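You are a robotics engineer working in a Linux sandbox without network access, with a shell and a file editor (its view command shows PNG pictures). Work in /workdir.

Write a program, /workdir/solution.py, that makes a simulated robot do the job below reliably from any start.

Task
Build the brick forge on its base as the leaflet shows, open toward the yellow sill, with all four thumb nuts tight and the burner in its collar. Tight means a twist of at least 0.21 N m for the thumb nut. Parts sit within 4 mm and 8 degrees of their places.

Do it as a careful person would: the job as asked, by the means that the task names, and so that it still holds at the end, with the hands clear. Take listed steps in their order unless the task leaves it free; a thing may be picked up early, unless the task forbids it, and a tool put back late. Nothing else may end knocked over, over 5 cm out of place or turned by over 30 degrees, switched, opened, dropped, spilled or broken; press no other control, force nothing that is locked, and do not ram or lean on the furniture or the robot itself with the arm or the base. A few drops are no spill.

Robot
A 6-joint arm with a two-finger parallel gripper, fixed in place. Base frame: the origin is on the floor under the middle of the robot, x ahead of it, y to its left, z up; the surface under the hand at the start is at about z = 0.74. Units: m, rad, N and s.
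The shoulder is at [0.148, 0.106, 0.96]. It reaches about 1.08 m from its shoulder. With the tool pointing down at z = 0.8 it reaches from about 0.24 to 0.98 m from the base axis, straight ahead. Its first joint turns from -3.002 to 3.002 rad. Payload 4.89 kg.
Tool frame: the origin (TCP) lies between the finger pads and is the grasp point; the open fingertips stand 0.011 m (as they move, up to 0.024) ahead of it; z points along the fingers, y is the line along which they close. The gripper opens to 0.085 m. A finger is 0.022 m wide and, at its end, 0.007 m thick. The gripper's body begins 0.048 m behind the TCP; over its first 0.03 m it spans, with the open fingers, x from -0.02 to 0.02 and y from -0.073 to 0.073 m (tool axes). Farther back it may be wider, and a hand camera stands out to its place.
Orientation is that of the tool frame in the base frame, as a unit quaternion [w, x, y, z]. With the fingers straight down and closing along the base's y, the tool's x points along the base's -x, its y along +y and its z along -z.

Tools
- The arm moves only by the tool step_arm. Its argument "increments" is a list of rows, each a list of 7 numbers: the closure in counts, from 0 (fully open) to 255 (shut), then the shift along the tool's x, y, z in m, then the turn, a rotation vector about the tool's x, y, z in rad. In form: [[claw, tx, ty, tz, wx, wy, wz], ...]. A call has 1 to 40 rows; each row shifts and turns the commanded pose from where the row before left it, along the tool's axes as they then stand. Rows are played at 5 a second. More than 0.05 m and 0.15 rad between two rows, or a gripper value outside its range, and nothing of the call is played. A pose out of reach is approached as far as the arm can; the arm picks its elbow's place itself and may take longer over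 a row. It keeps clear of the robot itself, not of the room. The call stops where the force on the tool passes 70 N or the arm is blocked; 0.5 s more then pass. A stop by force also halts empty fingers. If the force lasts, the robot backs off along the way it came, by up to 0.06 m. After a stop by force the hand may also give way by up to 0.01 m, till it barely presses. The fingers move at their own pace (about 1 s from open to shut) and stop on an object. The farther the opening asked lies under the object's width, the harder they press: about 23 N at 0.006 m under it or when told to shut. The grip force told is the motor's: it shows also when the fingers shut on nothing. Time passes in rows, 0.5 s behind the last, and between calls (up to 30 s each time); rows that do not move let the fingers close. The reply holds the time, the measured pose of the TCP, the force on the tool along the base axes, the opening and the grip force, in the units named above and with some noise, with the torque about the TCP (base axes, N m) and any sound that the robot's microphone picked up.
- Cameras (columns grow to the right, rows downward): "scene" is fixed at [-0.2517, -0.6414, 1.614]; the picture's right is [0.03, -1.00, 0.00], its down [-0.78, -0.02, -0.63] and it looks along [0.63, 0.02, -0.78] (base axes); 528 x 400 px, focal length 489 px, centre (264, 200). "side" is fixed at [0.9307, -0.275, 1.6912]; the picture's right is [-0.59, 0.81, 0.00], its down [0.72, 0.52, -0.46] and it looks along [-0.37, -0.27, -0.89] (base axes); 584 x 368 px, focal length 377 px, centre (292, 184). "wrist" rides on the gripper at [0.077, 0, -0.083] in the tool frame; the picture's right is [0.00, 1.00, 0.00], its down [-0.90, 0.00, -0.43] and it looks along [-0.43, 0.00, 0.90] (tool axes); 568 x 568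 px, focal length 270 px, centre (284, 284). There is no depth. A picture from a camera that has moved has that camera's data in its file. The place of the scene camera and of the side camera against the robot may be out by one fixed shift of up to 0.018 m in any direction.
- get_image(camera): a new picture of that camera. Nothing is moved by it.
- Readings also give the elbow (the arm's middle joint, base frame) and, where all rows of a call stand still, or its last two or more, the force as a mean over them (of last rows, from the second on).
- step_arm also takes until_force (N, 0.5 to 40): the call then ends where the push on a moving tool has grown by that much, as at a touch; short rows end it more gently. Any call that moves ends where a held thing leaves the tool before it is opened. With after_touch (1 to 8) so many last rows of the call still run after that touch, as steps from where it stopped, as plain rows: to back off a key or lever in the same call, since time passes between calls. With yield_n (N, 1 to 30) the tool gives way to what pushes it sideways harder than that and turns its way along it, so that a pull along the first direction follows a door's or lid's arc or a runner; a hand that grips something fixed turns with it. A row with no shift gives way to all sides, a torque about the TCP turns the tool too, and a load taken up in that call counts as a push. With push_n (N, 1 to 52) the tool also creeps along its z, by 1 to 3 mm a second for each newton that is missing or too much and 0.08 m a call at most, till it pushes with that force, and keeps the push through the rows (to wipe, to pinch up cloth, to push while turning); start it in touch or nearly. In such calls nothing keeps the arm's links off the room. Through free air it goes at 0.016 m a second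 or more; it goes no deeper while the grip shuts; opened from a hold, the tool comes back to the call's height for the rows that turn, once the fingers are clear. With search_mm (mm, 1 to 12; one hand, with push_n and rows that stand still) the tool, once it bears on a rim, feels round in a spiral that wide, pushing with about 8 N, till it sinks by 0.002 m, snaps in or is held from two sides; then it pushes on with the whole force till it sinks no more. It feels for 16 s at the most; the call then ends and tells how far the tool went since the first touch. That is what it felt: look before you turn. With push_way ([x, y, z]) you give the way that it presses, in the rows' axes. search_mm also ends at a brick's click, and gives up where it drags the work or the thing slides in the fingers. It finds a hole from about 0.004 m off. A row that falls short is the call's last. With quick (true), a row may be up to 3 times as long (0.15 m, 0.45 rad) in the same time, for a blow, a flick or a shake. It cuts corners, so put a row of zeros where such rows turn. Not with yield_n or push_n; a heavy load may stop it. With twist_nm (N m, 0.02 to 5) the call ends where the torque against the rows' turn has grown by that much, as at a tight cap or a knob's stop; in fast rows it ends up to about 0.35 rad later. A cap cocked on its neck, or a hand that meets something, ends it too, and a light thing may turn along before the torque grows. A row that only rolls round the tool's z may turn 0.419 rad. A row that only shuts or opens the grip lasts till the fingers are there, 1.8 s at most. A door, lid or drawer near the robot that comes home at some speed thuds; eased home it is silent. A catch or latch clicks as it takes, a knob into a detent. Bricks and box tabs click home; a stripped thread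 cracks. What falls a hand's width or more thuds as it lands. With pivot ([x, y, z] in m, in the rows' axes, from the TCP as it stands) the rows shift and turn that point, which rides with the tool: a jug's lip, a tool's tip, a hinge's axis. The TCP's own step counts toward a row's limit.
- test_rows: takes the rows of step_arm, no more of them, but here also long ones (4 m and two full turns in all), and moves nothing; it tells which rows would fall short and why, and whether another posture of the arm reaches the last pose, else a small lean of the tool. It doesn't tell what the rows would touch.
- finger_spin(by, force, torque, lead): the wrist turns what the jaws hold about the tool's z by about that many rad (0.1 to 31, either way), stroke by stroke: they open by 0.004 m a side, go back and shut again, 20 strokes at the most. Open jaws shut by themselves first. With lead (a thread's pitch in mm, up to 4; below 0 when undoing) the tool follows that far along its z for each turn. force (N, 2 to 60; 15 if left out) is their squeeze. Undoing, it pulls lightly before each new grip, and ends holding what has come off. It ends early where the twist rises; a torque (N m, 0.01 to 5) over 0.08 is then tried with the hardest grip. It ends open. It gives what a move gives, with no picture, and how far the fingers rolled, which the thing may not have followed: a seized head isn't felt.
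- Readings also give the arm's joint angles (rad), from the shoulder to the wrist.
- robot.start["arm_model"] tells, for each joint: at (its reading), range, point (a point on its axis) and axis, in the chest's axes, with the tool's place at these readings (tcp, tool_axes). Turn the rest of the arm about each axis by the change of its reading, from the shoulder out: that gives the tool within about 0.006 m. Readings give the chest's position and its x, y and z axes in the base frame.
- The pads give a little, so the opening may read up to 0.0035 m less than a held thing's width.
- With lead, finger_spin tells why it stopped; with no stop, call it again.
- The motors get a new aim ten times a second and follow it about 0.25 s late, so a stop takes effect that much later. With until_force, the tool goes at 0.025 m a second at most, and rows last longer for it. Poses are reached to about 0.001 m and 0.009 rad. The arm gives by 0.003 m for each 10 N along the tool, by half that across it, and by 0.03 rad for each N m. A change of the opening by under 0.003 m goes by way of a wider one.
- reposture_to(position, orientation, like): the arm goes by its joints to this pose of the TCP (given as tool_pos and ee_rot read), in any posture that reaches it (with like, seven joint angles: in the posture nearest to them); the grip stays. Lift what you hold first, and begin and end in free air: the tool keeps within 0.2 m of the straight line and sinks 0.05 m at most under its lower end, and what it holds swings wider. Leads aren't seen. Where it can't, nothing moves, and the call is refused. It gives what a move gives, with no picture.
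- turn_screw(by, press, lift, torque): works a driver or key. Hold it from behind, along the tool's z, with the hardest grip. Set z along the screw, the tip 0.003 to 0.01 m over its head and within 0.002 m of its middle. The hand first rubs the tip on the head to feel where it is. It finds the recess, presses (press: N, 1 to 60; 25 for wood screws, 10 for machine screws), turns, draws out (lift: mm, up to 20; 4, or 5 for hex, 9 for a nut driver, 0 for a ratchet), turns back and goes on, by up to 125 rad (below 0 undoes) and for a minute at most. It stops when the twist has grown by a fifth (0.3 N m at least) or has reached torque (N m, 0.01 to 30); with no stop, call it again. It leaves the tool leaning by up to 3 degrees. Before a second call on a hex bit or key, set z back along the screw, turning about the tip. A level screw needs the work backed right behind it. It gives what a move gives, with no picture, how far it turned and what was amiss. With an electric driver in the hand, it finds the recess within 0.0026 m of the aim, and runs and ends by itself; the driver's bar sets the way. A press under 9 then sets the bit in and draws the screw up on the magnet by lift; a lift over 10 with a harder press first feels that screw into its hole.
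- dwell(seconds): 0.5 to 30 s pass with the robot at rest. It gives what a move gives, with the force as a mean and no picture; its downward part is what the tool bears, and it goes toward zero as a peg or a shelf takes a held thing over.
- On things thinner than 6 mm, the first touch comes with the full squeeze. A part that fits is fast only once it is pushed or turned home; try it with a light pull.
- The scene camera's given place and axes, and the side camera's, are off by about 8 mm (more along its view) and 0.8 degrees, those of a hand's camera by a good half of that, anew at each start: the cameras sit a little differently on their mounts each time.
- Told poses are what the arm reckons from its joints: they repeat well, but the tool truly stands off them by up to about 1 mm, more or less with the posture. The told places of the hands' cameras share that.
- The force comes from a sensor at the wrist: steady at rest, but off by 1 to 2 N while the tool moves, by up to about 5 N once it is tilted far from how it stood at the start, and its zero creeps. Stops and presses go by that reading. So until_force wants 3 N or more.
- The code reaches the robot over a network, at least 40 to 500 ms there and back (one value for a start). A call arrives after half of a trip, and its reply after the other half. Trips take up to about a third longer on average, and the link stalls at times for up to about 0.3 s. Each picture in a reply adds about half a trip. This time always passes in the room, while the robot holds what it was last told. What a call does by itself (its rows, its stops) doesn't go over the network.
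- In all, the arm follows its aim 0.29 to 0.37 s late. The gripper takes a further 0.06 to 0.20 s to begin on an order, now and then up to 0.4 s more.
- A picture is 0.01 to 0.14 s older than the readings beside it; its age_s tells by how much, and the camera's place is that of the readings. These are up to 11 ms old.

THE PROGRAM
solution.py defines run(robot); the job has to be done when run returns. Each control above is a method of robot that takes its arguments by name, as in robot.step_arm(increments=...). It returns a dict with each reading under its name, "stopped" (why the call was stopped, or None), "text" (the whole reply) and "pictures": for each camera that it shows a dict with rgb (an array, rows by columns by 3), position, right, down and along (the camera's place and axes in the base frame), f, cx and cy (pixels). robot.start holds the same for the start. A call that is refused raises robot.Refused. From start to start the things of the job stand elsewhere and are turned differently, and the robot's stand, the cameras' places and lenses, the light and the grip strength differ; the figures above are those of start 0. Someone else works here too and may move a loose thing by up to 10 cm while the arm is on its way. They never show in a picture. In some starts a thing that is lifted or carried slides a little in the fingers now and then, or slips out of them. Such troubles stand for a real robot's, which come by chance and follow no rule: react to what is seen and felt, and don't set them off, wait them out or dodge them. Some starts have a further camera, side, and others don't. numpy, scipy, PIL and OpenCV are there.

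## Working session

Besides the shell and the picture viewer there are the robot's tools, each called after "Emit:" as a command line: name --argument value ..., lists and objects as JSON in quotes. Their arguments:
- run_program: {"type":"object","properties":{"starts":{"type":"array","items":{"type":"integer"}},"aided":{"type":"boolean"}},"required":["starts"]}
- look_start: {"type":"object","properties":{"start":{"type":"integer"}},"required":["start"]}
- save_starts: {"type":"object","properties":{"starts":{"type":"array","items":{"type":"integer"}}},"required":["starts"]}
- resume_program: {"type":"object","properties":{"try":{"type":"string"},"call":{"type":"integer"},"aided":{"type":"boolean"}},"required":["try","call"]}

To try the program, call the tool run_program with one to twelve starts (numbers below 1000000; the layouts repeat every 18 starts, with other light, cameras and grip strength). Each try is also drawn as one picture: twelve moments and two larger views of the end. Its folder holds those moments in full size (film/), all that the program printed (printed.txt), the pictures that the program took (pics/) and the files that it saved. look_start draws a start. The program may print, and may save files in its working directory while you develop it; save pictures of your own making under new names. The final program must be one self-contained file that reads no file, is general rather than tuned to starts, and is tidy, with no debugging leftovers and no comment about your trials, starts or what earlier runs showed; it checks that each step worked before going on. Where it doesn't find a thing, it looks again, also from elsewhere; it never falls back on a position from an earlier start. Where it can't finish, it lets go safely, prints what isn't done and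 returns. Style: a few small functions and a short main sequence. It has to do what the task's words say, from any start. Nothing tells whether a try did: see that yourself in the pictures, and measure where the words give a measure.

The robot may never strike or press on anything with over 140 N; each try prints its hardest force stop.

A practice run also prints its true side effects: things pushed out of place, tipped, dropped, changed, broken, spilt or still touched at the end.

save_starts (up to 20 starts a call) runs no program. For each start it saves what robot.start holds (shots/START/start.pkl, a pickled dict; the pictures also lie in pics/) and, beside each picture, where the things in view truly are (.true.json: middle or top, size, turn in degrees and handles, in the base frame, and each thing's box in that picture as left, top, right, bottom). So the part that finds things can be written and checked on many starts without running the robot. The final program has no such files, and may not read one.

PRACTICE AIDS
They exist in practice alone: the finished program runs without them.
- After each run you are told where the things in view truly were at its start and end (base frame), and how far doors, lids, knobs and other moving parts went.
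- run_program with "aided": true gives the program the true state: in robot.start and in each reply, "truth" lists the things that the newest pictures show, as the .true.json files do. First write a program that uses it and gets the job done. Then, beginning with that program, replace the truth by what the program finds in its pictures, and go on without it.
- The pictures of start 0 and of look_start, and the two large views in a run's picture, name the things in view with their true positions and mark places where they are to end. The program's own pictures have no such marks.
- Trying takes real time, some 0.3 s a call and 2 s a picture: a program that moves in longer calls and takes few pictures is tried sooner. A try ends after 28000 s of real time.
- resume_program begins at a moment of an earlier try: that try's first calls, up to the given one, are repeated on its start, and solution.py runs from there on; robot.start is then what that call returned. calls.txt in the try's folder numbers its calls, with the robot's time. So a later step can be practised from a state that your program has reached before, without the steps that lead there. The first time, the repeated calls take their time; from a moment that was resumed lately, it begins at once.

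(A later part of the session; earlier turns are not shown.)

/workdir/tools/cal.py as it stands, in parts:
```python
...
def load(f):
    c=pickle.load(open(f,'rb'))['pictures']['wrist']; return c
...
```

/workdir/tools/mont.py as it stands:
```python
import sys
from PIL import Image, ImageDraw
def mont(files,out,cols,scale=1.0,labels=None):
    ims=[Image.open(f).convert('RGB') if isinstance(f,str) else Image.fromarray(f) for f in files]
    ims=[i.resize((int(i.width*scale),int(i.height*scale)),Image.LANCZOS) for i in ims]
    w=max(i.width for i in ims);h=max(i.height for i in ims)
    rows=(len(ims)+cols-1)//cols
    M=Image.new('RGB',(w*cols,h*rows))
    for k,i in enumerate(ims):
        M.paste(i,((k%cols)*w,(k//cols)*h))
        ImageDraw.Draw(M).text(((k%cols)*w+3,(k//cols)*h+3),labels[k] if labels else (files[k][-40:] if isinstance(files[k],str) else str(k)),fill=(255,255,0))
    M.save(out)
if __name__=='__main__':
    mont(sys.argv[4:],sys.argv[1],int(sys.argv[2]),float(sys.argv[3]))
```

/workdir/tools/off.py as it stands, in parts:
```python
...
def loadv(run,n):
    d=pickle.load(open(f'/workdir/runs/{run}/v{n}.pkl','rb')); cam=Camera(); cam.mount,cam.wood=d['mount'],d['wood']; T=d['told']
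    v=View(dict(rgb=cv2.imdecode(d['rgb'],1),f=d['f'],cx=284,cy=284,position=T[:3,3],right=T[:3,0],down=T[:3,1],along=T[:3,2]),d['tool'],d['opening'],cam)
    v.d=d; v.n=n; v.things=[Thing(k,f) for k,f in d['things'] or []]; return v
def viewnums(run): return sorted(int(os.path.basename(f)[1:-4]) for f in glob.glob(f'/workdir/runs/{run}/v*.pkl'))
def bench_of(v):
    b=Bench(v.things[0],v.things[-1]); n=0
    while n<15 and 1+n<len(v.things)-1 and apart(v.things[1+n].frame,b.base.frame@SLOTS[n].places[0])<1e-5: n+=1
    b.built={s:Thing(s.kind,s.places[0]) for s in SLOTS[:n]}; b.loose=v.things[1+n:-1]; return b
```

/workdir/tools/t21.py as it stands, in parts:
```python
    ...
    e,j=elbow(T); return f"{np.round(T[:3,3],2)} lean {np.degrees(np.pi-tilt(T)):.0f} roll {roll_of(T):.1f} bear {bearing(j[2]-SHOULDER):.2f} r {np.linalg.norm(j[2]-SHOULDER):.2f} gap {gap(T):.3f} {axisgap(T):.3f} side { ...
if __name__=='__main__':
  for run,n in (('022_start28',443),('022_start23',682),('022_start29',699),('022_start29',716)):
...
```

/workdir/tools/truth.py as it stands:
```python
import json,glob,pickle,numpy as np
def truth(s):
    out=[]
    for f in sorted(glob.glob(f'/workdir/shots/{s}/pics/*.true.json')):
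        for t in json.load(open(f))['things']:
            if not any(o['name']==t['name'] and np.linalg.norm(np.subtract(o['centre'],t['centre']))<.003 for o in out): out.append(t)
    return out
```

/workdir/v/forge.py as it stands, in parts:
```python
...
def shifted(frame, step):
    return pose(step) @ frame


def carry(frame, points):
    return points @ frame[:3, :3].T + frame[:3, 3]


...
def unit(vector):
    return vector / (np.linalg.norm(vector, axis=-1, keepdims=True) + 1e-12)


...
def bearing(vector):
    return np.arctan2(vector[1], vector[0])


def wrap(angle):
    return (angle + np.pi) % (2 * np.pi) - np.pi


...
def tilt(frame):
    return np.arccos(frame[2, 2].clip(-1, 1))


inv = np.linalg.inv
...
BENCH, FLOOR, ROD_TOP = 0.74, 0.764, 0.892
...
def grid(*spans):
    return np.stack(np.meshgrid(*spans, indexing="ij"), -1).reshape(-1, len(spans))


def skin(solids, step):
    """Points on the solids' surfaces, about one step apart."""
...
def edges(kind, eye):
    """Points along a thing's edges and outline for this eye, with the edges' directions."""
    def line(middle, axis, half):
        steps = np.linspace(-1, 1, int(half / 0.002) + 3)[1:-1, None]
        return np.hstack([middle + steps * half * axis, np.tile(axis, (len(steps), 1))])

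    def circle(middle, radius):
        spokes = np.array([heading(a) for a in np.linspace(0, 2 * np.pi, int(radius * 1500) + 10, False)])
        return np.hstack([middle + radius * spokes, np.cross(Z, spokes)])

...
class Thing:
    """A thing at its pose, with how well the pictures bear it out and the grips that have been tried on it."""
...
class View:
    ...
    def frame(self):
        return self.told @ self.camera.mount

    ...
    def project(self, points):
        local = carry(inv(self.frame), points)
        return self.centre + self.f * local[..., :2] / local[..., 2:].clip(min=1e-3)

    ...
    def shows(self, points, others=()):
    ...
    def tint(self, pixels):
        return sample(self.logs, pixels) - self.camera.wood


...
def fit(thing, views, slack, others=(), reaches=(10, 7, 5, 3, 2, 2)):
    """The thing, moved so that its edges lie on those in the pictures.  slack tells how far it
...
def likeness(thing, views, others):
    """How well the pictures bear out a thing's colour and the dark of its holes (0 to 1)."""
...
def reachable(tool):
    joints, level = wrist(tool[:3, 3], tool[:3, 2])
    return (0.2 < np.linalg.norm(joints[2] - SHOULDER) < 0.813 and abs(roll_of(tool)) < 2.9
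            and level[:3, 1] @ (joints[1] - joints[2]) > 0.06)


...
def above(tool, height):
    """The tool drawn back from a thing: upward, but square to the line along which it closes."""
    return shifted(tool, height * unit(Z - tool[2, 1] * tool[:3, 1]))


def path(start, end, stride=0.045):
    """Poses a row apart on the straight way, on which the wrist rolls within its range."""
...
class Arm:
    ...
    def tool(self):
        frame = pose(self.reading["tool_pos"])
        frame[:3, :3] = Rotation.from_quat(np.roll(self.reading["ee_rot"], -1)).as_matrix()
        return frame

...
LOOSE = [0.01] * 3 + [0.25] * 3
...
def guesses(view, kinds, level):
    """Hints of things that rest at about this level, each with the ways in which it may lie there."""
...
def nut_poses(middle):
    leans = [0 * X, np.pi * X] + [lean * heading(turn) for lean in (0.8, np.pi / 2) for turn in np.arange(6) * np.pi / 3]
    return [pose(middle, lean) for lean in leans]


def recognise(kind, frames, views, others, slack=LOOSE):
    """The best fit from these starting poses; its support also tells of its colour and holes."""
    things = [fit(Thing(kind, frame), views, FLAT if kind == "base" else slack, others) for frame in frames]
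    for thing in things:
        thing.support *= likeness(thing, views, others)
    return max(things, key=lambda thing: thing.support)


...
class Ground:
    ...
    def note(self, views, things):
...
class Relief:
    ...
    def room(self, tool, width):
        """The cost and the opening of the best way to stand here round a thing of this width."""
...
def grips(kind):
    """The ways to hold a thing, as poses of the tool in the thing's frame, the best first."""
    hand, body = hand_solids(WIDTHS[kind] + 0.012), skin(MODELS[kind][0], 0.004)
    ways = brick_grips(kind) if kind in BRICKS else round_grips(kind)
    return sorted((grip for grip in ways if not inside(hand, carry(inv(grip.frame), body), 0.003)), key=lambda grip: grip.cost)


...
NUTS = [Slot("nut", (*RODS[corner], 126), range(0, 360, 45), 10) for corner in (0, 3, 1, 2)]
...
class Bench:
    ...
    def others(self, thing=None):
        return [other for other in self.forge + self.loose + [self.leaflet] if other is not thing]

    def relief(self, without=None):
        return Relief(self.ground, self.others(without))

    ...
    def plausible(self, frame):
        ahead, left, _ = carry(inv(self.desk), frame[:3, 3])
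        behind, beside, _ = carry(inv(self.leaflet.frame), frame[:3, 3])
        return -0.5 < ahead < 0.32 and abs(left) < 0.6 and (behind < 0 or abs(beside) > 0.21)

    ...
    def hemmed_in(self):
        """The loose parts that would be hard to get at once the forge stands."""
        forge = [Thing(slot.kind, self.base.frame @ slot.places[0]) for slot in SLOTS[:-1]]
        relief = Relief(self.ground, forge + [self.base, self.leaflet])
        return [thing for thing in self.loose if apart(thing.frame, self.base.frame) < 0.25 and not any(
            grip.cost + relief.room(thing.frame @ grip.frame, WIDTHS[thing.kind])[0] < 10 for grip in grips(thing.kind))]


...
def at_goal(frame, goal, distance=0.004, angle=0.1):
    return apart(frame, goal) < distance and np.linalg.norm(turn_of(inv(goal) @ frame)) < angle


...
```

```bash
cd /workdir && cat > tools/t24.py <<'E'
from off import *
run='022_start37'; N=viewnums(run)
w=loadv(run,[n for n in N if n>34][0]); b=bench_of(w); V=[loadv(run,n) for n in N[:7]]
for v in V: v.camera=w.camera
b.ground.note(V+[loadv(run,n) for n in N if 27<n<35],b.others())
t=min(b.loose,key=lambda t:np.linalg.norm(t.frame[:3,3]-(.494,-.837,.755))); print(carry(inv(b.desk),t.frame[:3,3]),np.degrees(bearing(t.frame[:3,0])))
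print([(x.kind,x.frame[:3,3]) for x in b.hemmed_in()])
R=b.relief(t)
c=[(g.cost+R.room(t.frame@g.frame,.036)[0],reachable(t.frame@g.frame),reachable(above(t.frame@g.frame,.045))) for g in grips('short')]; print(sorted(c)[:5],sum(x[1] for x in c),sum(x[2] for x in c))
H=b.relief().heights; im=cv2.applyColorMap((np.sqrt((H-BENCH).clip(0,.3)/.3)*255).astype('u1'),cv2.COLORMAP_TURBO)[::-1,::-1]
M=cv2.getRotationMatrix2D((400,400),-np.degrees(bearing(b.desk[:3,0])),1); im=cv2.warpAffine(np.ascontiguousarray(im),M,(800,800),flags=0)[200:660,70:730]
v=loadv(run,[n for n in N if 27<n<35][-1]); cv2.imwrite('/workdir/v/m.png',np.hstack([im,cv2.resize(v.rgb[...,::-1],(460,460))]))
E
cd tools && python3 t24.py
```

```text
[ 0.1293 -0.0868  0.0167] -149.57529099267015
[('nut', array([ 0.4876, -0.5051,  0.7527])), ('short', array([ 0.4937, -0.8366,  0.7567]))]
[(inf, np.False_, np.False_), (inf, np.False_, np.False_), (inf, np.False_, np.False_), (inf, np.False_, np.False_), (inf, np.False_, np.False_)] 0 0
```

View /workdir/v/m.png

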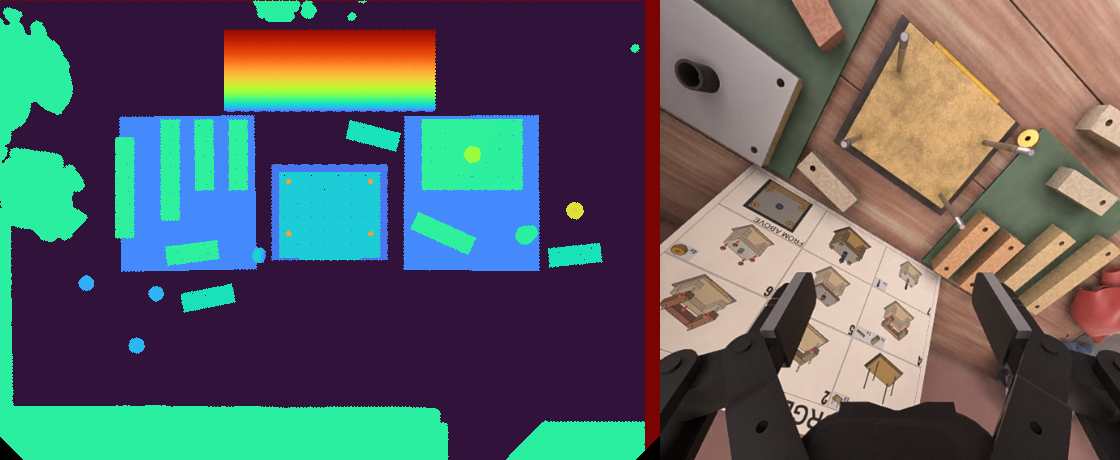

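```bash
cd /workdir && grep -n -e 'spin ' -e 'built_in' -e 'found' -e TROUBLE -e '^1[0-9] ' runs/022_start36/printed.txt | sed -n '/^[0-9]*:10 nut/,$p' | cut -c1-190 | sed 's/the twist at the wrist //' | head -90
```

```text
191:10 nut 713s#410 direct [ 732. -187.  749.] cost 0.1 lean 1,0 open 46,46
202:  built_in [-0.9 -0.2 6.5][-0.2 -0.4 -0. ] 0.86  err[-0.1 -0.   0. ] tilt 0/0
203:11 nut 754s#433 direct [ 513. -339.  750.] cost 0.1 lean 1,0 open 46,46
214:  built_in [-0.3 -1.  6.7][-0.2 -0.4 0. ] 0.86  err[-0.3 -0.1  0.3] tilt 0/0
215:12 nut 792s#456 direct [ 585. -294.  750.] cost 0.1 lean 3,0 open 46,46
226:  built_in [0.1 0.5 7.9][-0.1 -1.  0. ] 0.78  err[ 0.3 -0.3  1.5] tilt 1/0
227:13 nut 832s#479 direct [ 445. -457.  750.] cost 0.1 lean 3,0 open 46,46
229:  TROUBLE in pick 838s#482 something has been moved
232:  built_in None
233:  found
234:13 nut 851s#489 direct [ 445. -457.  750.] cost 0.2 lean 3,0 open 46,46
245:  built_in [-1.2 -0.9 5.8][-0. -0.1 0. ] 0.86  err[-0.6 -0.1 -0.6] tilt 0/0
246:  built_in [-0.2 -0.9 6.4][0.3 0.6 0. ] 0.78  err[ 0.9 -0.6 -0. ] tilt 1/0
247:    spin 0.3 898s#518 [0.5388, -0.7443, 0.9127] 18.5 None []
248:    spin 0.3 965s#519 [0.5384, -0.7438, 0.9091] 15.708 None []
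249:    spin 0.3 1029s#520 [0.5383, -0.7438, 0.9088] 5.69 rose to the torque asked for []
250:  built_in [0.9 0. -1.8][0.2 -0.7 0. ] 0.56  err[ 2.   0.3 -1.2] tilt 1/0
251:  built_in [0.6 -0.8 6.2][-0.3 -0.3 -0. ] 0.61  err[ 0.7 -0.7 -0.2] tilt 0/0
252:    spin 0.3 1105s#529 [0.4939, -0.5545, 0.9109] 18.675 None []
253:    spin 0.3 1173s#530 [0.494, -0.5545, 0.909] 15.708 None []
254:    spin 0.3 1238s#531 [0.4939, -0.5547, 0.9095] 4.643 rose to the torque asked for []
255:  built_in [0.6 0.6 -1.2][0.2 -0.4 0. ] 0.92  err[ 0.6  0.7 -0.6] tilt 0/0
256:  built_in [0.2 -0.7 6.2][-0.4 -0.1 -0. ] 0.59  err[ 0.7 -1.1 -0.2] tilt 0/0
257:    spin 0.3 1300s#540 [0.4211, -0.6291, 0.9098] 18.675 None []
258:    spin 0.3 1368s#541 [0.4209, -0.6293, 0.9074] 15.708 None []
259:    spin 0.3 1432s#542 [0.4214, -0.6297, 0.9071] 3.159 rose to the torque asked for []
260:  built_in [-0. -0.2 -0.2][0.2 -0.5 -0. ] 0.40  err[ 0.5 -0.6  0.4] tilt 0/0
261:  built_in [-0.3 -0.4 7.4][1.1 0.9 -0. ] 0.83  err[0.3 0.5 1. ] tilt 1/0
262:    spin 0.3 1479s#551 [0.611, -0.6696, 0.9129] 18.5 None []
263:    spin 0.3 1546s#552 [0.6114, -0.6694, 0.9108] 15.708 None []
264:    spin 0.3 1611s#553 [0.611, -0.6695, 0.9103] 4.782 rose to the torque asked for []
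265:  built_in [0.5 0.2 -1.4][0.4 -0.6 0. ] 0.74  err[ 1.1  1.  -0.8] tilt 1/0
266:  built_in [-0.6 -0.  0.5][0.7 1. 0. ] 0.77  err[0.5 0.2 1. ] tilt 1/0
267:    spin 0.3 1674s#562 [0.5384, -0.7434, 0.9095] 0.14 rose to the torque asked for []
268:  built_in [-0.3 -0.5 -0.2][0.2 0. -0. ] 0.84  err[ 0.8 -0.2  0.4] tilt 0/0
269:  built_in [-0.3 0.3 1.7][-0.2 0.1 0. ] 0.37  err[-0.2  0.4  2.3] tilt 0/0
270:    spin 0.3 1698s#571 [0.4932, -0.5538, 0.91] 0.0 rose to the torque asked for []
271:  built_in None
273:  built_in None
275:  found nut[ 655. -731.  752.] 0.62 
276:  found
277:  found
278:  found
279:  found
280:  found
281:  found
282:  TROUBLE in choose 1735s#586 no grip on it was found
283:nut: no grip on it was found
285:  built_in [0.2 -0.3 0.9][-0.3 -0.7 0. ] 0.68  err[-0.1  0.   1.5] tilt 1/0
286:  built_in [-0.8 0.5 3.2][0.1 0.3 0. ] 0.49  err[-1.   0.8  3.8] tilt 0/0
287:    spin 0.3 1766s#599 [0.4941, -0.5549, 0.9126] 3.438 rose to the torque asked for []
288:  built_in [0.3 -1.3 -1.7][-0.1 0. -0. ] 0.35  err[ 0.  -1.  -1.1] tilt 0/0
289:  built_in [0.2 0.3 1.6][0.4 -0.3 0. ] 0.40  err[0.3 0.2 2.2] tilt 1/0
290:    spin 0.3 1832s#608 [0.4215, -0.6297, 0.9095] 3.56 rose to the torque asked for []
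291:  built_in [-0. -0.8 -0.8][-0.1 0.2 -0. ] 0.38  err[ 0.1 -1.  -0.2] tilt 0/0
292:  built_in [-0.1 -0.3 0.5][0.9 0.8 0. ] 0.70  err[0.1 0.5 1.1] tilt 1/0
293:    spin 0.3 1872s#617 [0.6113, -0.6694, 0.9095] 3.979 rose to the torque asked for []
294:  built_in [0.9 -0.4 -0.9][0.1 -0.6 0. ] 0.79  err[ 1.   0.4 -0.3] tilt 1/0
295:14 burner 1915s#620 direct [ 211. -635.  803.] cost 0.0 lean 0,0 open 48,48
306:  built_in [3.9 0. -1.9][-1.6 -0.7 0. ] 0.58  err[ 0.3 -1.5 -0.3] tilt 2/0
```

```bash
cd /workdir && sed -n 120,138p runs/022_start30/printed.txt | cut -c1-160; sed -n 228,250p runs/022_start23/printed.txt | cut -c1-160; cat > tools/t25.py <<'E'
from off import *
def crop(v,p,half=45,things=()):
    u,w=v.project(np.array([p]))[0].astype(int); im=cv2.copyMakeBorder(v.rgb,200,200,200,200,0)[w+200-half:w+200+half,u+200-half:u+200+half]
    im=cv2.resize(im,(270,270),interpolation=cv2.INTER_CUBIC); k=270/(2*half)
    for t in things:
        q,_=edges(t.kind,carry(inv(t.frame),v.eye)); q=carry(t.frame,q); q=q[v.shows(q,[t])]
        for a,b in (v.project(q)-(u-half,w-half)+.5)*k-.5 if len(q) else (): cv2.circle(im,(int(a*16),int(b*16)),12,(0,255,255),-1,cv2.LINE_AA,4)
    cv2.putText(im,str(v.n),(3,15),0,.5,(255,0,0)); return im
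def sheet(ims,per=5):
    ims=ims+[ims[0]*0]*(-len(ims)%per); cv2.imwrite('/workdir/v/m.png',np.vstack([np.hstack(ims[i:i+per]) for i in range(0,len(ims),per)])[...,::-1])
if __name__=='__main__':
  ims=[]
  for run,lo,hi,k in (('022_start30',330,348,0),('022_start36',566,603,1),('022_start36',544,546,2),('022_start36',604,612,2)):
    for n in viewnums(run):
        if lo<=n<=hi:
            v=loadv(run,n); p=(v.things[0].frame@NUTS[k].places[0])[:3,3]
            if v.shows(p[None])[0]: ims.append(crop(v,p))
  sheet(ims)
E
cd tools; python3 t25.py
```

```text
   base True [0.2 0.1 -0. ][0. -0. 0.] 0.92  err[0.7 0.5 0.2] tilt 0/0
   load 566s#305 [0.2 0.4 -0.4][-0.  0. -0.1] 0.87 z 891.3  err[ 0.4 -0.3  0.3] tilt 0/0
   touch 578s#312 5 [-0.1 -0.3 4.1]
   load 578s#313 [-0.3 -0.5 0.4][0.2 0.1 0.1] 0.82 z 870.9  err[ 0.6 -0.4 -0.1] tilt 0/0
  slide_in True [-0.4 -1.1 -0.2][-0.  0.  0.1]
   base True [-0.3 -0.5 -0. ][0. 0. -0.] 0.77  err[0.4 0.1 0.2] tilt 0/0
  built_in [0.1 -0.8 0.1][-0.1 0.  0.1] 0.86  err[ 0.8 -0.5  0.3] tilt 0/0
10 nut 582s#316 direct [ 476. -268.  748.] cost 0.1 lean 1,0 open 46,46
  picked 598s#325 0.0297 43.1
   load 602s#327 [-0.8 0.  1.5][0.9 3. -0. ] 0.98 z 924.8  err[ 0.7 -1.1 -1.2] tilt 3/1
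   base True [0.6 0.2 -0. ][-0.  0. -0.1] 0.83  err[1.  0.3 0.2] tilt 0/0
   load 604s#329 [0.3 0. -0. ][-0.3 -0.1 0. ] 0.94 z 909.7  err[ 1.6 -1.  -1.3] tilt 0/2
   base True [0.1 -0.4 -0. ][0. -0.  0.1] 0.85  err[ 1.1 -0.1  0.2] tilt 0/0
   touch 611s#333 4 [0. -0.5 3.5]
  start_nut False [0.1 -0.5 5.6][0.2 -0.3 -0.3]
   touch 622s#338 12 [0.  0. -14.8]
  TROUBLE in mount 626s#340 it jammed
nut: it jammed
   base True [0.4 -0.3 -0. ][0. -0.  0.2] 0.58  err[ 1.5 -0.4  0.2] tilt 0/0
   base True [-0.1 0.5 -0. ][-0. -0. 0.] 0.79  err[-0.5 -0.   0.3] tilt 0/0
   touch 1069s#531 4 [-1.2 -1. 15.1]
   touch 1071s#532 6 [-0.1 0.2 13.6]
  start_nut False [-0.9 0. 17.5][-0.4 0.2 -0.4]
   load 1081s#537 [-0.1 -0.5 0.1][0.6 -0.1 -0. ] 1.00 z 911.9  err[ 0.3 -0.4 -0.1] tilt 1/1
   base True [-0.2 -0.6 -0. ][-0. -0. -0.] 0.78  err[-0.7 -0.6  0.3] tilt 0/0
   load 1083s#539 [0.  0.2 -0. ][-0.3 0. -0. ] 0.98 z 908.6  err[-15.6 -12.2  18.6] tilt 0/0
   base True [-0.1 0.2 -0. ][-0. -0. 0.] 0.79  err[-0.8 -0.4  0.3] tilt 0/0
   touch 1090s#543 4 [-0.2 0.1 15.3]
   touch 1092s#544 6 [0.  0.3 13.7]
  start_nut False [0.5 1.1 17.7][-0.1 -0.3 -0.1]
   load 1102s#549 [-0.3 0.2 -0.2][0. -0. -0.] 0.96 z 912.3  err[-14.7 -11.8  22.3] tilt 0/0
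   base True [0.3 -0.2 0. ][-0. -0. 0.] 0.84  err[-0.5 -0.6  0.3] tilt 0/0
   load 1104s#551 [0.5 -0.1 0.1][-0.  0.1 -0. ] 0.96 z 908.3  err[-15.7 -11.6  18.3] tilt 0/0
   base True [-0.1 0.2 -0. ][-0. -0. -0.] 0.80  err[-0.5 -0.4  0.3] tilt 0/0
   touch 1111s#555 4 [0.1 0. 15.6]
   touch 1113s#556 6 [0.  0.5 13.8]
  start_nut False [0.5 0.5 18.3][-0. -0.6 -0.2]
   load 1123s#561 [-0.4 -0. -0.1][0.2 -0.1 -0. ] 0.96 z 911.2  err[-14.6 -11.   21.2] tilt 0/0
   base True [0.1 -0.2 -0. ][-0. -0. 0.] 0.81  err[-0.4 -0.6  0.3] tilt 0/0
   load 1125s#563 [-0.1 -0.1 0.2][-0.1 0.1 -0. ] 0.98 z 908.1  err[-15.8 -11.9  18.1] tilt 0/0
   base True [-0.3 -0.2 -0. ][-0. -0. -0.1] 0.78  err[-0.7 -0.8  0.3] tilt 0/0
   touch 1132s#567 4 [-0.3 0.8 15.5]
```

View /workdir/v/m.png

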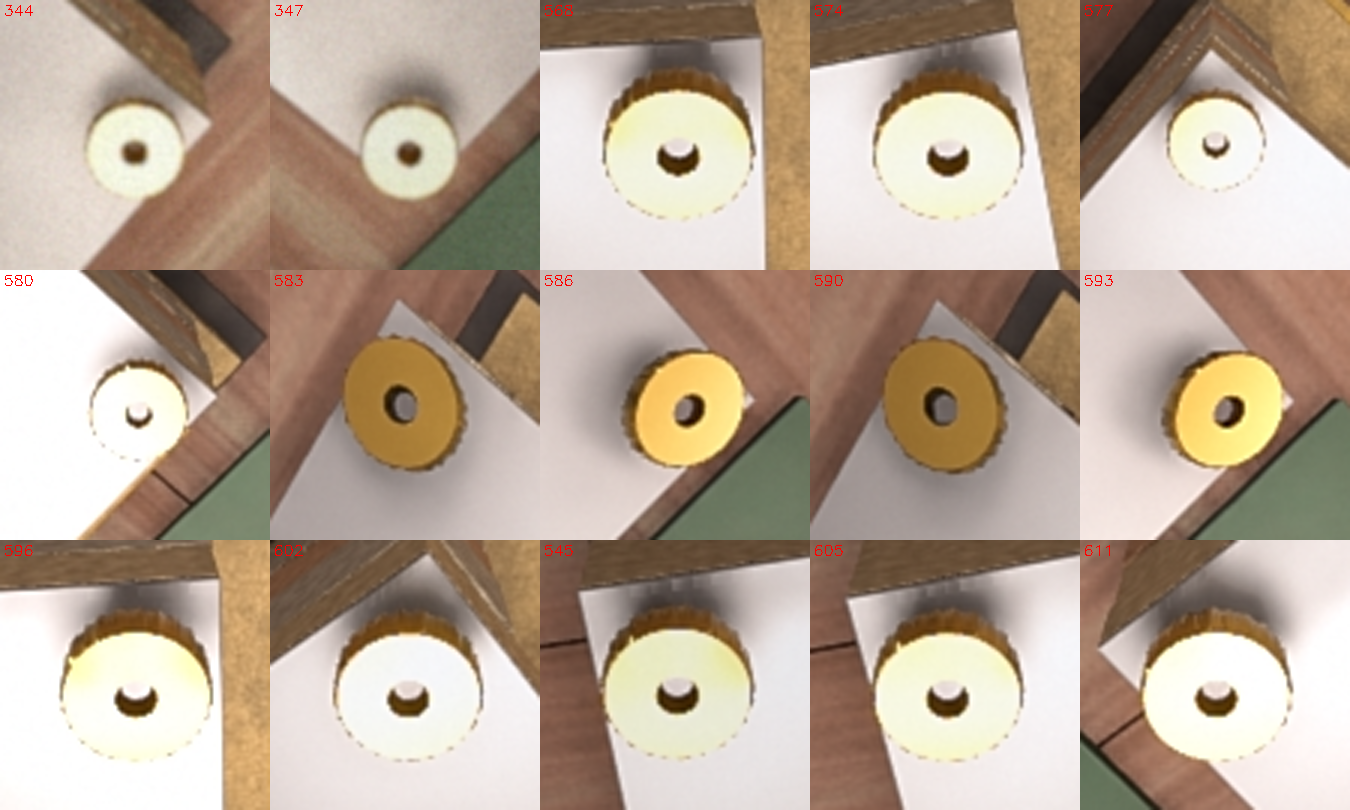

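```bash
cd /workdir && cat > tools/t26.py <<'E'
from off import *
from t25 import crop
import multiprocessing as mp
def job(run):
    N=viewnums(run); pos=[];neg=[];rod=[]
    ref=None
    for n in N[11:]:
        v=loadv(run,n)
        if not v.things or v.d['load']: continue
        b=bench_of(v); T=[t for t in v.d['truth'] if t['name']=='thumb nut']
        others=[t for t in b.others() if t.kind!='nut']
        for t in T:
            c=np.array(t['centre']); d=np.linalg.norm(c-v.eye)
            if d>.42 or c[2]>.8: continue
            if not v.shows(c+.016*unit(grid((-1,1),(-1,1),[.3])),others).all(): continue
            if np.random.rand()>(.25 if d>.27 else 1): continue
            fr=nut_poses(c); fr=fr[:1] if t['tilt']<5 else fr[1:2] if t['tilt']>175 else fr
            f=max((fit(Thing('nut',F),[v],LOOSE,others) for F in fr),key=lambda x:x.support)
            alt=max((fit(Thing('nut',F),[v],LOOSE,others) for F in nut_poses(c)[:2] if abs(np.degrees(tilt(F))-t['tilt'])>100),key=lambda x:x.support,default=None)
            pos.append((run,n,d,t['tilt'],f.support,likeness(f,[v],others),alt and alt.support,f.frame))
        if v.tool[2,3]>1.03:
            for sc,k,fr in guesses(v,['nut'],BENCH):
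                p=fr[0][:3,3]; g=Thing('nut',shifted(fr[0],.006*Z))
                if any(np.linalg.norm(p[:2]-t['centre'][:2])<.03 for t in T) or not b.plausible(fr[0]) or any(map(g.clashes,b.others())): continue
                f=recognise('nut',fr,[v],others)
                if f.support>.3 and b.plausible(f.frame) and not any(map(f.clashes,b.others())):
                    l=likeness(f,[v],others); neg.append((run,n,np.linalg.norm(p-v.eye),carry(inv(b.desk),f.frame[:3,3]),f.support/l,l,f.frame))
        if len(b.built)>=10:
            for s in NUTS:
                goal=b.base.frame@s.places[0]; d=np.linalg.norm(goal[:3,3]-v.eye)
                if d>.35 or not v.shows(goal[:3,3]+.016*unit(grid((-1,1),(-1,1),[1])),others).all(): continue
                there=[t for t in T if np.linalg.norm(t['centre']-goal[:3,3])<.012]
                st=[shifted(goal,l*Z) for l in (0,.004,.008)]
                f=max((fit(Thing('nut',F),[v],[.003]*3+[.03]*3,others) for F in st),key=lambda x:x.support)
                rod.append((run,n,d,bool(there),f.support,any(at_goal(f.frame,F,.005,.12) for F in st),there and f.frame[:3,3]-there[0]['centre'],f.frame))
    return pos,neg,rod
if __name__=='__main__':
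    runs=[os.path.basename(r) for r in sorted(glob.glob('/workdir/runs/022_*')) if not r.endswith('t22')]
    with mp.Pool(2) as p: R=p.map(job,runs,1)
    pickle.dump([sum((r[i] for r in R),[]) for i in range(3)],open('/workdir/v/nutstats.pkl','wb'))
E
cd tools; OMP_NUM_THREADS=1 timeout 570 python3 t26.py; cat > t27.py <<'E'
from off import *
pos,neg,rod=pickle.load(open('/workdir/v/nutstats.pkl','rb'))
q=lambda a:np.round(np.percentile(a,[0,2,5,10,25,50,90,100]),2)
for name,sel in (('near',[p for p in pos if p[2]<.27]),('far',[p for p in pos if p[2]>=.27])):
    print(name,len(sel),'edge',q([p[4] for p in sel]),'like',q([p[5] for p in sel]),'margin',q([p[4]-p[6] for p in sel if p[6]]))
print('neg',len(neg),q([p[4] for p in neg]),q([p[5] for p in neg]))
for t in (True,False): print('rod',t,len([p for p in rod if p[3]==t]),q([p[4]*p[5] for p in rod if p[3]==t]))
E
python3 t27.py
```

```text
near 238 edge [0.67 0.73 0.81 0.86 0.89 0.93 1.   1.  ] like [0.25 0.37 0.48 0.72 0.83 0.89 0.98 1.  ] margin [0.02 0.19 0.27 0.33 0.38 0.42 0.54 0.64]
far 44 edge [0.69 0.76 0.78 0.86 0.92 0.96 1.   1.  ] like [0.66 0.77 0.82 0.86 0.88 0.95 0.99 1.  ] margin [-0.13 -0.07  0.21  0.32  0.38  0.42  0.55  0.66]
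neg 300 [0.4  0.48 0.52 0.55 0.6  0.65 0.77 1.  ] [0.43 0.58 0.61 0.64 0.69 0.74 0.82 0.94]
rod True 197 [0.   0.75 0.79 0.83 0.86 0.91 0.97 1.  ]
rod False 74 [0.   0.   0.   0.   0.18 0.21 0.27 0.43]
```

```bash
cd /workdir/tools; cat > t27.py <<'E'
from off import *
from t25 import crop,sheet
pos,neg,rod=pickle.load(open('/workdir/v/nutstats.pkl','rb'))
seen=[];ims=[]
for p in sorted(neg,key=lambda p:-p[4]):
    if any(p[0]==o[0] and np.linalg.norm(p[3]-o[3])<.02 for o in seen): continue
    seen.append(p)
    if len(ims)<15:
        im=crop(loadv(p[0],p[1]),p[6][:3,3],30,[Thing('nut',p[6])]); cv2.putText(im,f'{p[4]:.2f} {p[5]:.2f} {p[3][0]:.2f},{p[3][1]:.2f} z{p[6][2,3]*1000:.0f} t{np.degrees(tilt(p[6])):.0f}',(3,260),0,.45,(255,255,255)); ims.append(im)
for p in sorted(pos,key=lambda p:p[4])[:4]+[r[:2]+(0,0,r[4],0,0,r[7]) for r in rod if r[3] and r[4]*r[5]<.5][:1]:
    im=crop(loadv(p[0],p[1]),p[7][:3,3],30,[Thing('nut',p[7])]); cv2.putText(im,f'TRUE {p[4]:.2f} {p[5]:.2f} t{p[3]}',(3,260),0,.45,(255,255,255)); ims.append(im)
sheet(ims)
E
python3 t27.py
```

```text
(no output)
```

View /workdir/v/m.png

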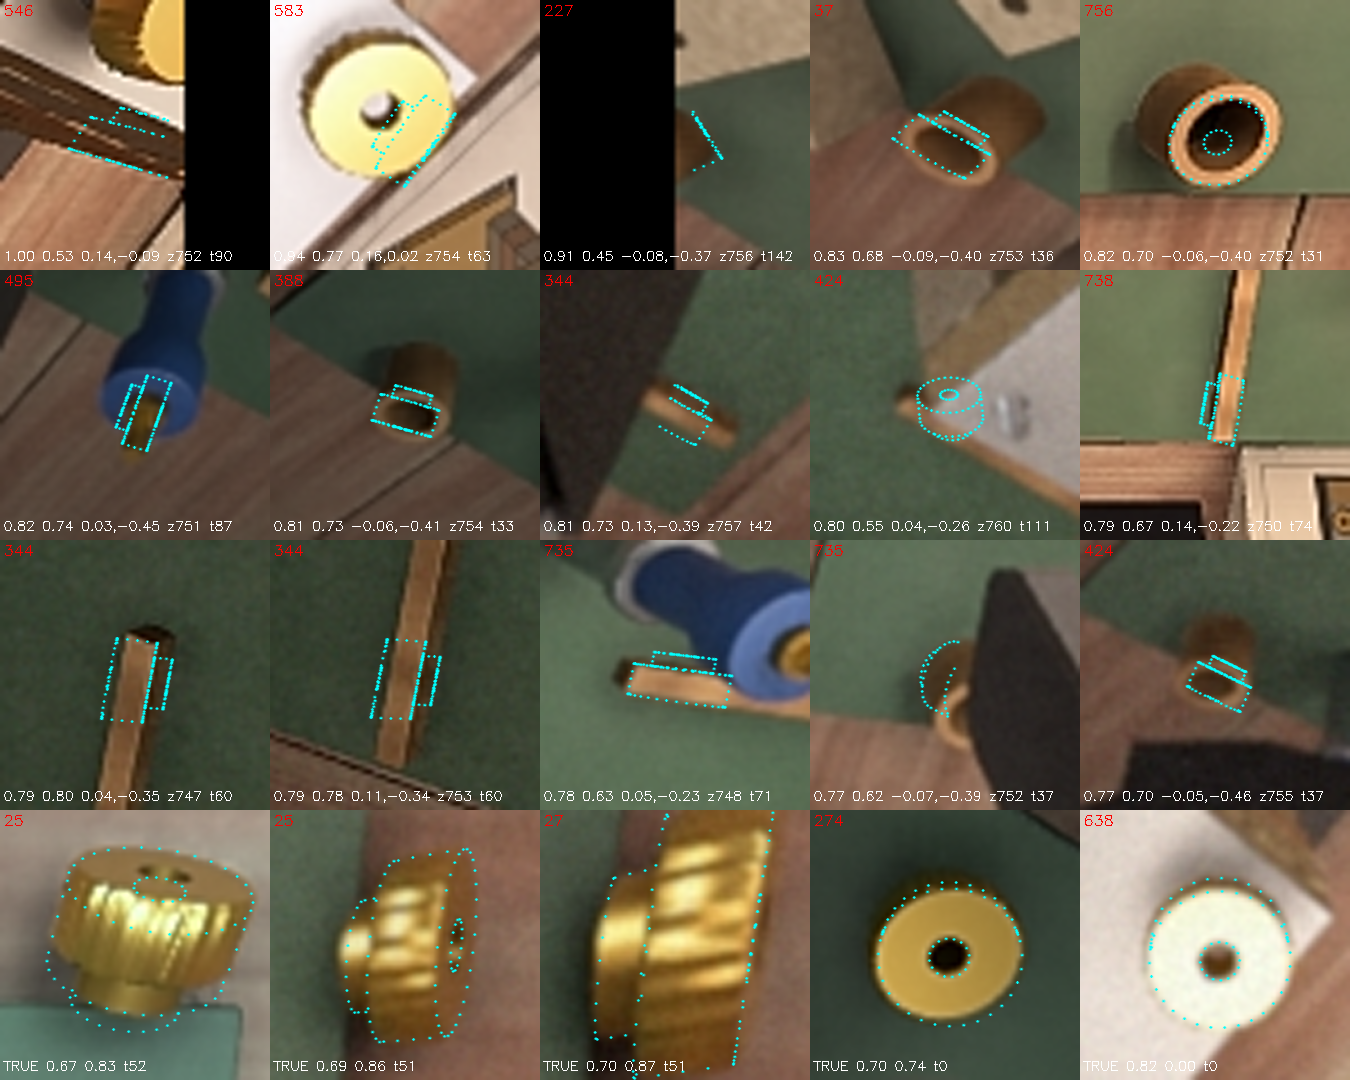

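```bash
cd /workdir/tools; cat > t28.py <<'E'
from off import *
pos,neg,rod=pickle.load(open('/workdir/v/nutstats.pkl','rb'))
def col(run,n,F):
    v=loadv(run,n); t=Thing('nut',F); face=carry(F,skin(t.solids[:1],.006)); s=v.shows(face,[t]+[o for o in v.things if o.kind!='nut'])
    if s.sum()<10: return None
    return v.tint(v.project(face))[s],v.camera.wood
P=[col(p[0],p[1],p[7]) for p in pos]; Ng=[col(p[0],p[1],p[6]) for p in neg]
pickle.dump((P,Ng),open('/workdir/v/nutcol.pkl','wb'))
im=np.full((600,1200,3),255,'u1')
for L,c in ((Ng,(0,0,255)),(P,(0,150,0))):
    for x in L:
        if x is None: continue
        m=np.median(x[0],0); cv2.circle(im,(int(300+m[0]*600),int(500-m[1]*450)),2,c,-1); cv2.circle(im,(int(900+m[2]*250),int(500-m[1]*450)),2,c,-1)
for k in np.arange(-.2,1.1,.2): cv2.line(im,(0,int(500-k*450)),(1200,int(500-k*450)),(200,200,200)); cv2.putText(im,f'{k:.1f}',(0,int(500-k*450)),0,.4,(0,0,0))
for k in np.arange(-.4,.5,.2): cv2.line(im,(int(300+k*600),0),(int(300+k*600),600),(200,200,200)); cv2.putText(im,f'{k:.1f}',(int(300+k*600),590),0,.4,(0,0,0))
for k in np.arange(-1,1.1,.5): cv2.line(im,(int(900+k*250),0),(int(900+k*250),600),(200,200,200)); cv2.putText(im,f'{k:.1f}',(int(900+k*250),590),0,.4,(0,0,0))
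cv2.imwrite('/workdir/v/m.png',im)
E
python3 t28.py
```

```text
(no output)
```

View /workdir/v/m.png

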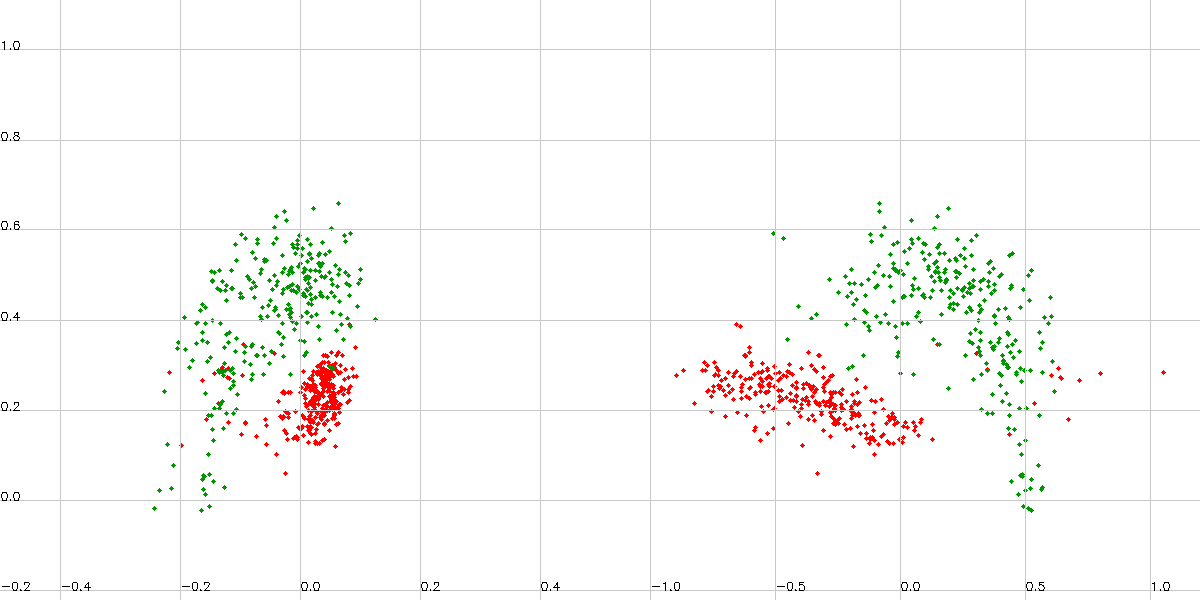

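```bash
cd /workdir && grep -n -A42 -m1 '^9 roof' runs/022_start35/printed.txt | cut -c1-140; echo; tail -18 runs/022_start36/printed.txt | cut -c1-140
```

```text
133:9 roof 572s#313 direct [ 754. -339.  770.] cost 0.0 lean 0,0 open 48,48
134-  picked 587s#322 0.0308 21.2
135-  TROUBLE in see_load 591s#324 it sits askew in the fingers
136-roof: it sits askew in the fingers
137-  TROUBLE in see_load 600s#328 it sits askew in the fingers
138-   touch 606s#330 5 [-0.7 -0.9 12.3]
139-   base True [0.3 0.4 -0. ][0. 0. 0.1] 0.89  err[-0.1  0.2  0.4] tilt 0/0
140-   base True [0.1 -0.3 -0. ][0. -0. -0.1] 0.82  err[-0.  -0.1  0.4] tilt 0/0
141-  built_in None
142-  found roof[ 433. -137.  751.] 0.94  err[ 0.6  0.6 -0. ] tilt 0/0
143-9 roof 632s#344 direct [ 433. -137.  751.] cost 0.0 lean 0,0 open 48,48
144-  picked 650s#353 0.0308 20.7
145-  TROUBLE in see_load 654s#355 it sits askew in the fingers
146-roof: it sits askew in the fingers
147-  TROUBLE in see_load 664s#359 it sits askew in the fingers
148-   touch 670s#361 5 [0.4 -0.6 11.9]
149-   base True [-0.4 0.3 -0. ][-0. 0. 0.] 0.88  err[-0.4  0.1  0.4] tilt 0/0
150-   base True [0.1 0.2 -0. ][0. -0. -0.] 0.87  err[-0.3  0.3  0.4] tilt 0/0
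151-  built_in None
152-  found roof[ 394. -217.  751.] 0.95  err[-0.3  0.2  0.4] tilt 0/0
153-9 roof 697s#375 direct [ 394. -217.  751.] cost 0.1 lean 0,0 open 48,48
154-  picked 716s#384 0.0308 20.6
155-   load 720s#386 [-0.8 -0.2 0.6][-0.2 -0.1 -7.2] 0.83 z 927.6  err[ 0.7  0.2 -0.4] tilt 0/0
156-   base True [0.1 -0.6 -0. ][-0.  0.  0.1] 0.98  err[-0.2 -0.3  0.4] tilt 0/0
157-   load 722s#388 [-0.1 0.2 0.4][0.1 -0. -0.1] 0.84 z 911.0  err[ 0.5  0.  -0. ] tilt 0/0
158-   base True [-0.1 0.1 -0. ][-0. 0. 0.] 0.96  err[-0.4 -0.2  0.4] tilt 0/0
159-   load 729s#392 [0.1 0.1 -0.1][-0.1 0.1 0.1] 0.83 z 891.4  err[ 1.   0.  -0.6] tilt 0/0
160-   touch 740s#399 5 [-0.2 0. 12.9]
161-   load 740s#400 [0.2 0.2 0.1][-0.6 0.4 -0.3] 0.84 z 880.2  err[ 0.8 -0.4  0.2] tilt 1/1
162-    !! 740s#401 stopped in row 2: it sank and bears again, or is held from two sides; the commanded pose is now the measured one [] [0.6
163-   wriggle 745s#401 0.91
164-   load 745s#402 [-0.2 -0. -0.1][0.3 -0.2 0. ] 0.84 z 871.0  err[ 0.3  0.2 -0. ] tilt 0/0
165-   touch 755s#409 5 [0.4 -0.2 3.7]
166-   load 755s#410 [0. 0.1 0.3][-0.  0.2 0.1] 0.83 z 870.8  err[ 0.9  0.7 -0.2] tilt 0/0
167-  slide_in True [1.3 0. -0.6][0.1 0.1 0.4]
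168-   base True [-0.2 -0.2 -0. ][0. 0. -0.] 0.88  err[-0.6 -0.4  0.4] tilt 0/0
169-  built_in [1.2 0.2 -0.6][0. 0.1 0.4] 0.87  err[ 0.7  0.6 -0.2] tilt 0/0
170-10 nut 759s#413 direct [447. 368. 750.] cost 0.0 lean 3,0 open 46,46
171-  picked 776s#422 0.0304 20.6
172-   load 780s#424 [0.1 -0.2 0.9][0.2 3.9 0. ] 0.87 z 924.4  err[-0.  -0.4  0.4] tilt 4/3
173-   base True [0.8 0.7 -0. ][0.  0. -0.1] 0.79  err[0.3 0.3 0.4] tilt 0/0
174-   load 782s#426 [-0. -0.1 0.4][0.2 -0.1 -0. ] 0.85 z 908.1  err[ 0.9 -0.1  0.1] tilt 0/1
175-   base True [0.5 0.1 -0. ][0. -0.  0.1] 0.84  err[0.8 0.4 0.4] tilt 0/0

  built_in [-0. -0.8 -0.8][-0.1 0.2 -0. ] 0.38  err[ 0.1 -1.  -0.2] tilt 0/0
  built_in [-0.1 -0.3 0.5][0.9 0.8 0. ] 0.70  err[0.1 0.5 1.1] tilt 1/0
    spin 0.3 1872s#617 [0.6113, -0.6694, 0.9095] 3.979 the twist at the wrist rose to the torque asked for []
  built_in [0.9 -0.4 -0.9][0.1 -0.6 0. ] 0.79  err[ 1.   0.4 -0.3] tilt 1/0
14 burner 1915s#620 direct [ 211. -635.  803.] cost 0.0 lean 0,0 open 48,48
  picked 1932s#629 0.0316 21.7
   load 1935s#631 [0.2 0.7 -0.6][-1.2 0.1 -0. ] 0.71 z 999.8  err[ 0.3 -0.6  0.8] tilt 1/1
   base True [1. -1. -0.][-0.  0. -0.2] 0.90  err[ 1.1 -1.1  0.6] tilt 0/0
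   load 1937s#633 [-0.1 -0.4 0.2][-0.1 -0. -0. ] 0.71 z 982.2  err[ 0.3 -0.3  0.2] tilt 0/1
   base True [-4.4 -3.1 -0. ][-0.  0. -0.2] 0.78  err[-3.3 -4.2  0.6] tilt 0/0
   load 1943s#637 [-0.1 0.1 0.2][0.1 -0.5 -0. ] 0.73 z 962.3  err[ 0.2 -0.9  0.3] tilt 1/0
   touch 1950s#639 5 [-0.5 -0.5 3. ]
   load 1950s#640 [-0.4 0.2 0.1][-0.3 -0.6 0. ] 0.59 z 927.5  err[ 0.8 -0.6  0.5] tilt 0/0
  slide_in True [-0.3 -0.6 -1.1][-0.2 -0.4 -0. ]
   base True [-0.3 1.8 0. ][-0. 0. 0.] 0.82  err[-3.6 -2.4  0.6] tilt 0/0
  built_in [3.9 0. -1.9][-1.6 -0.7 0. ] 0.58  err[ 0.3 -1.5 -0.3] tilt 2/0
The forge is built.
real 3682 cpu 104 began 21:47
```

```bash
cd /workdir/tools; cat > t29.py <<'E'
from off import *
for run in sorted(glob.glob('/workdir/runs/0[12]*_start*')):
    run=os.path.basename(run); prev=None; out=[]
    for n in viewnums(run):
        v=loadv(run,n)
        if v.d.get('load') and v.d['load'][0]=='roof':
            F=v.tool@v.d['load'][1]; T=[t for t in v.d['truth'] if 'roof' in t['name']]
            if T: out.append(f"{n}:{np.degrees(wrap(2*(np.radians(T[0]['yaw'])-bearing(F[:3,0])))/2):.0f}/t{T[0]['tilt']}")
    if out: print(run,*out)
E
python3 t29.py
```

```text
017_start19 383:0/t0 385:-0/t0 389:-0/t0 397:-0/t0
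017_start20 337:-7/t0 339:0/t0 343:0/t0 351:-0/t0
017_start21 323:8/t0 327:7/t0 348:8/t0 352:8/t0 373:8/t1 377:7/t1 398:-0/t0 400:-0/t0 404:-0/t1 412:1/t1 420:-1/t0 428:0/t0 436:1/t0 444:1/t1 452:4/t7 454:0/t0 458:0/t0 466:0/t0 474:-0/t0 482:0/t1 490:-1/t3 498:-0/t0
022_start23 430:-0/t1 432:0/t0 436:-0/t0 444:0/t0 446:-3/t0 454:-0/t0
022_start24 400:0/t0 402:-0/t0 406:-0/t0 414:0/t0
022_start26 350:-0/t0 352:0/t0 356:-0/t0 364:1/t0
022_start29 324:0/t0 326:-0/t0 330:0/t0 338:-1/t2 340:-2/t0 348:-1/t0
022_start30 299:0/t0 301:-0/t0 305:0/t0 313:-0/t0
022_start32 356:-1/t0 358:0/t0 362:-0/t1 370:-1/t1 372:-4/t0 380:-1/t0
022_start35 324:-7/t1 328:-8/t1 355:-7/t0 359:-7/t0 386:8/t0 388:0/t0 392:-0/t0 400:0/t1 402:-0/t0 410:-0/t0
022_start36 353:-0/t0 355:-0/t0 359:-0/t1 361:-0/t1 363:-0/t0 367:-0/t0 369:-1/t0 371:0/t0 375:0/t0 377:-0/t0 379:-1/t0 383:-1/t0 385:-1/t0 387:0/t0 391:-1/t0 393:0/t0 395:-0/t0 399:0/t0 407:-0/t0
022_start38 300:-7/t1 302:0/t0 306:0/t0 314:0/t0
```

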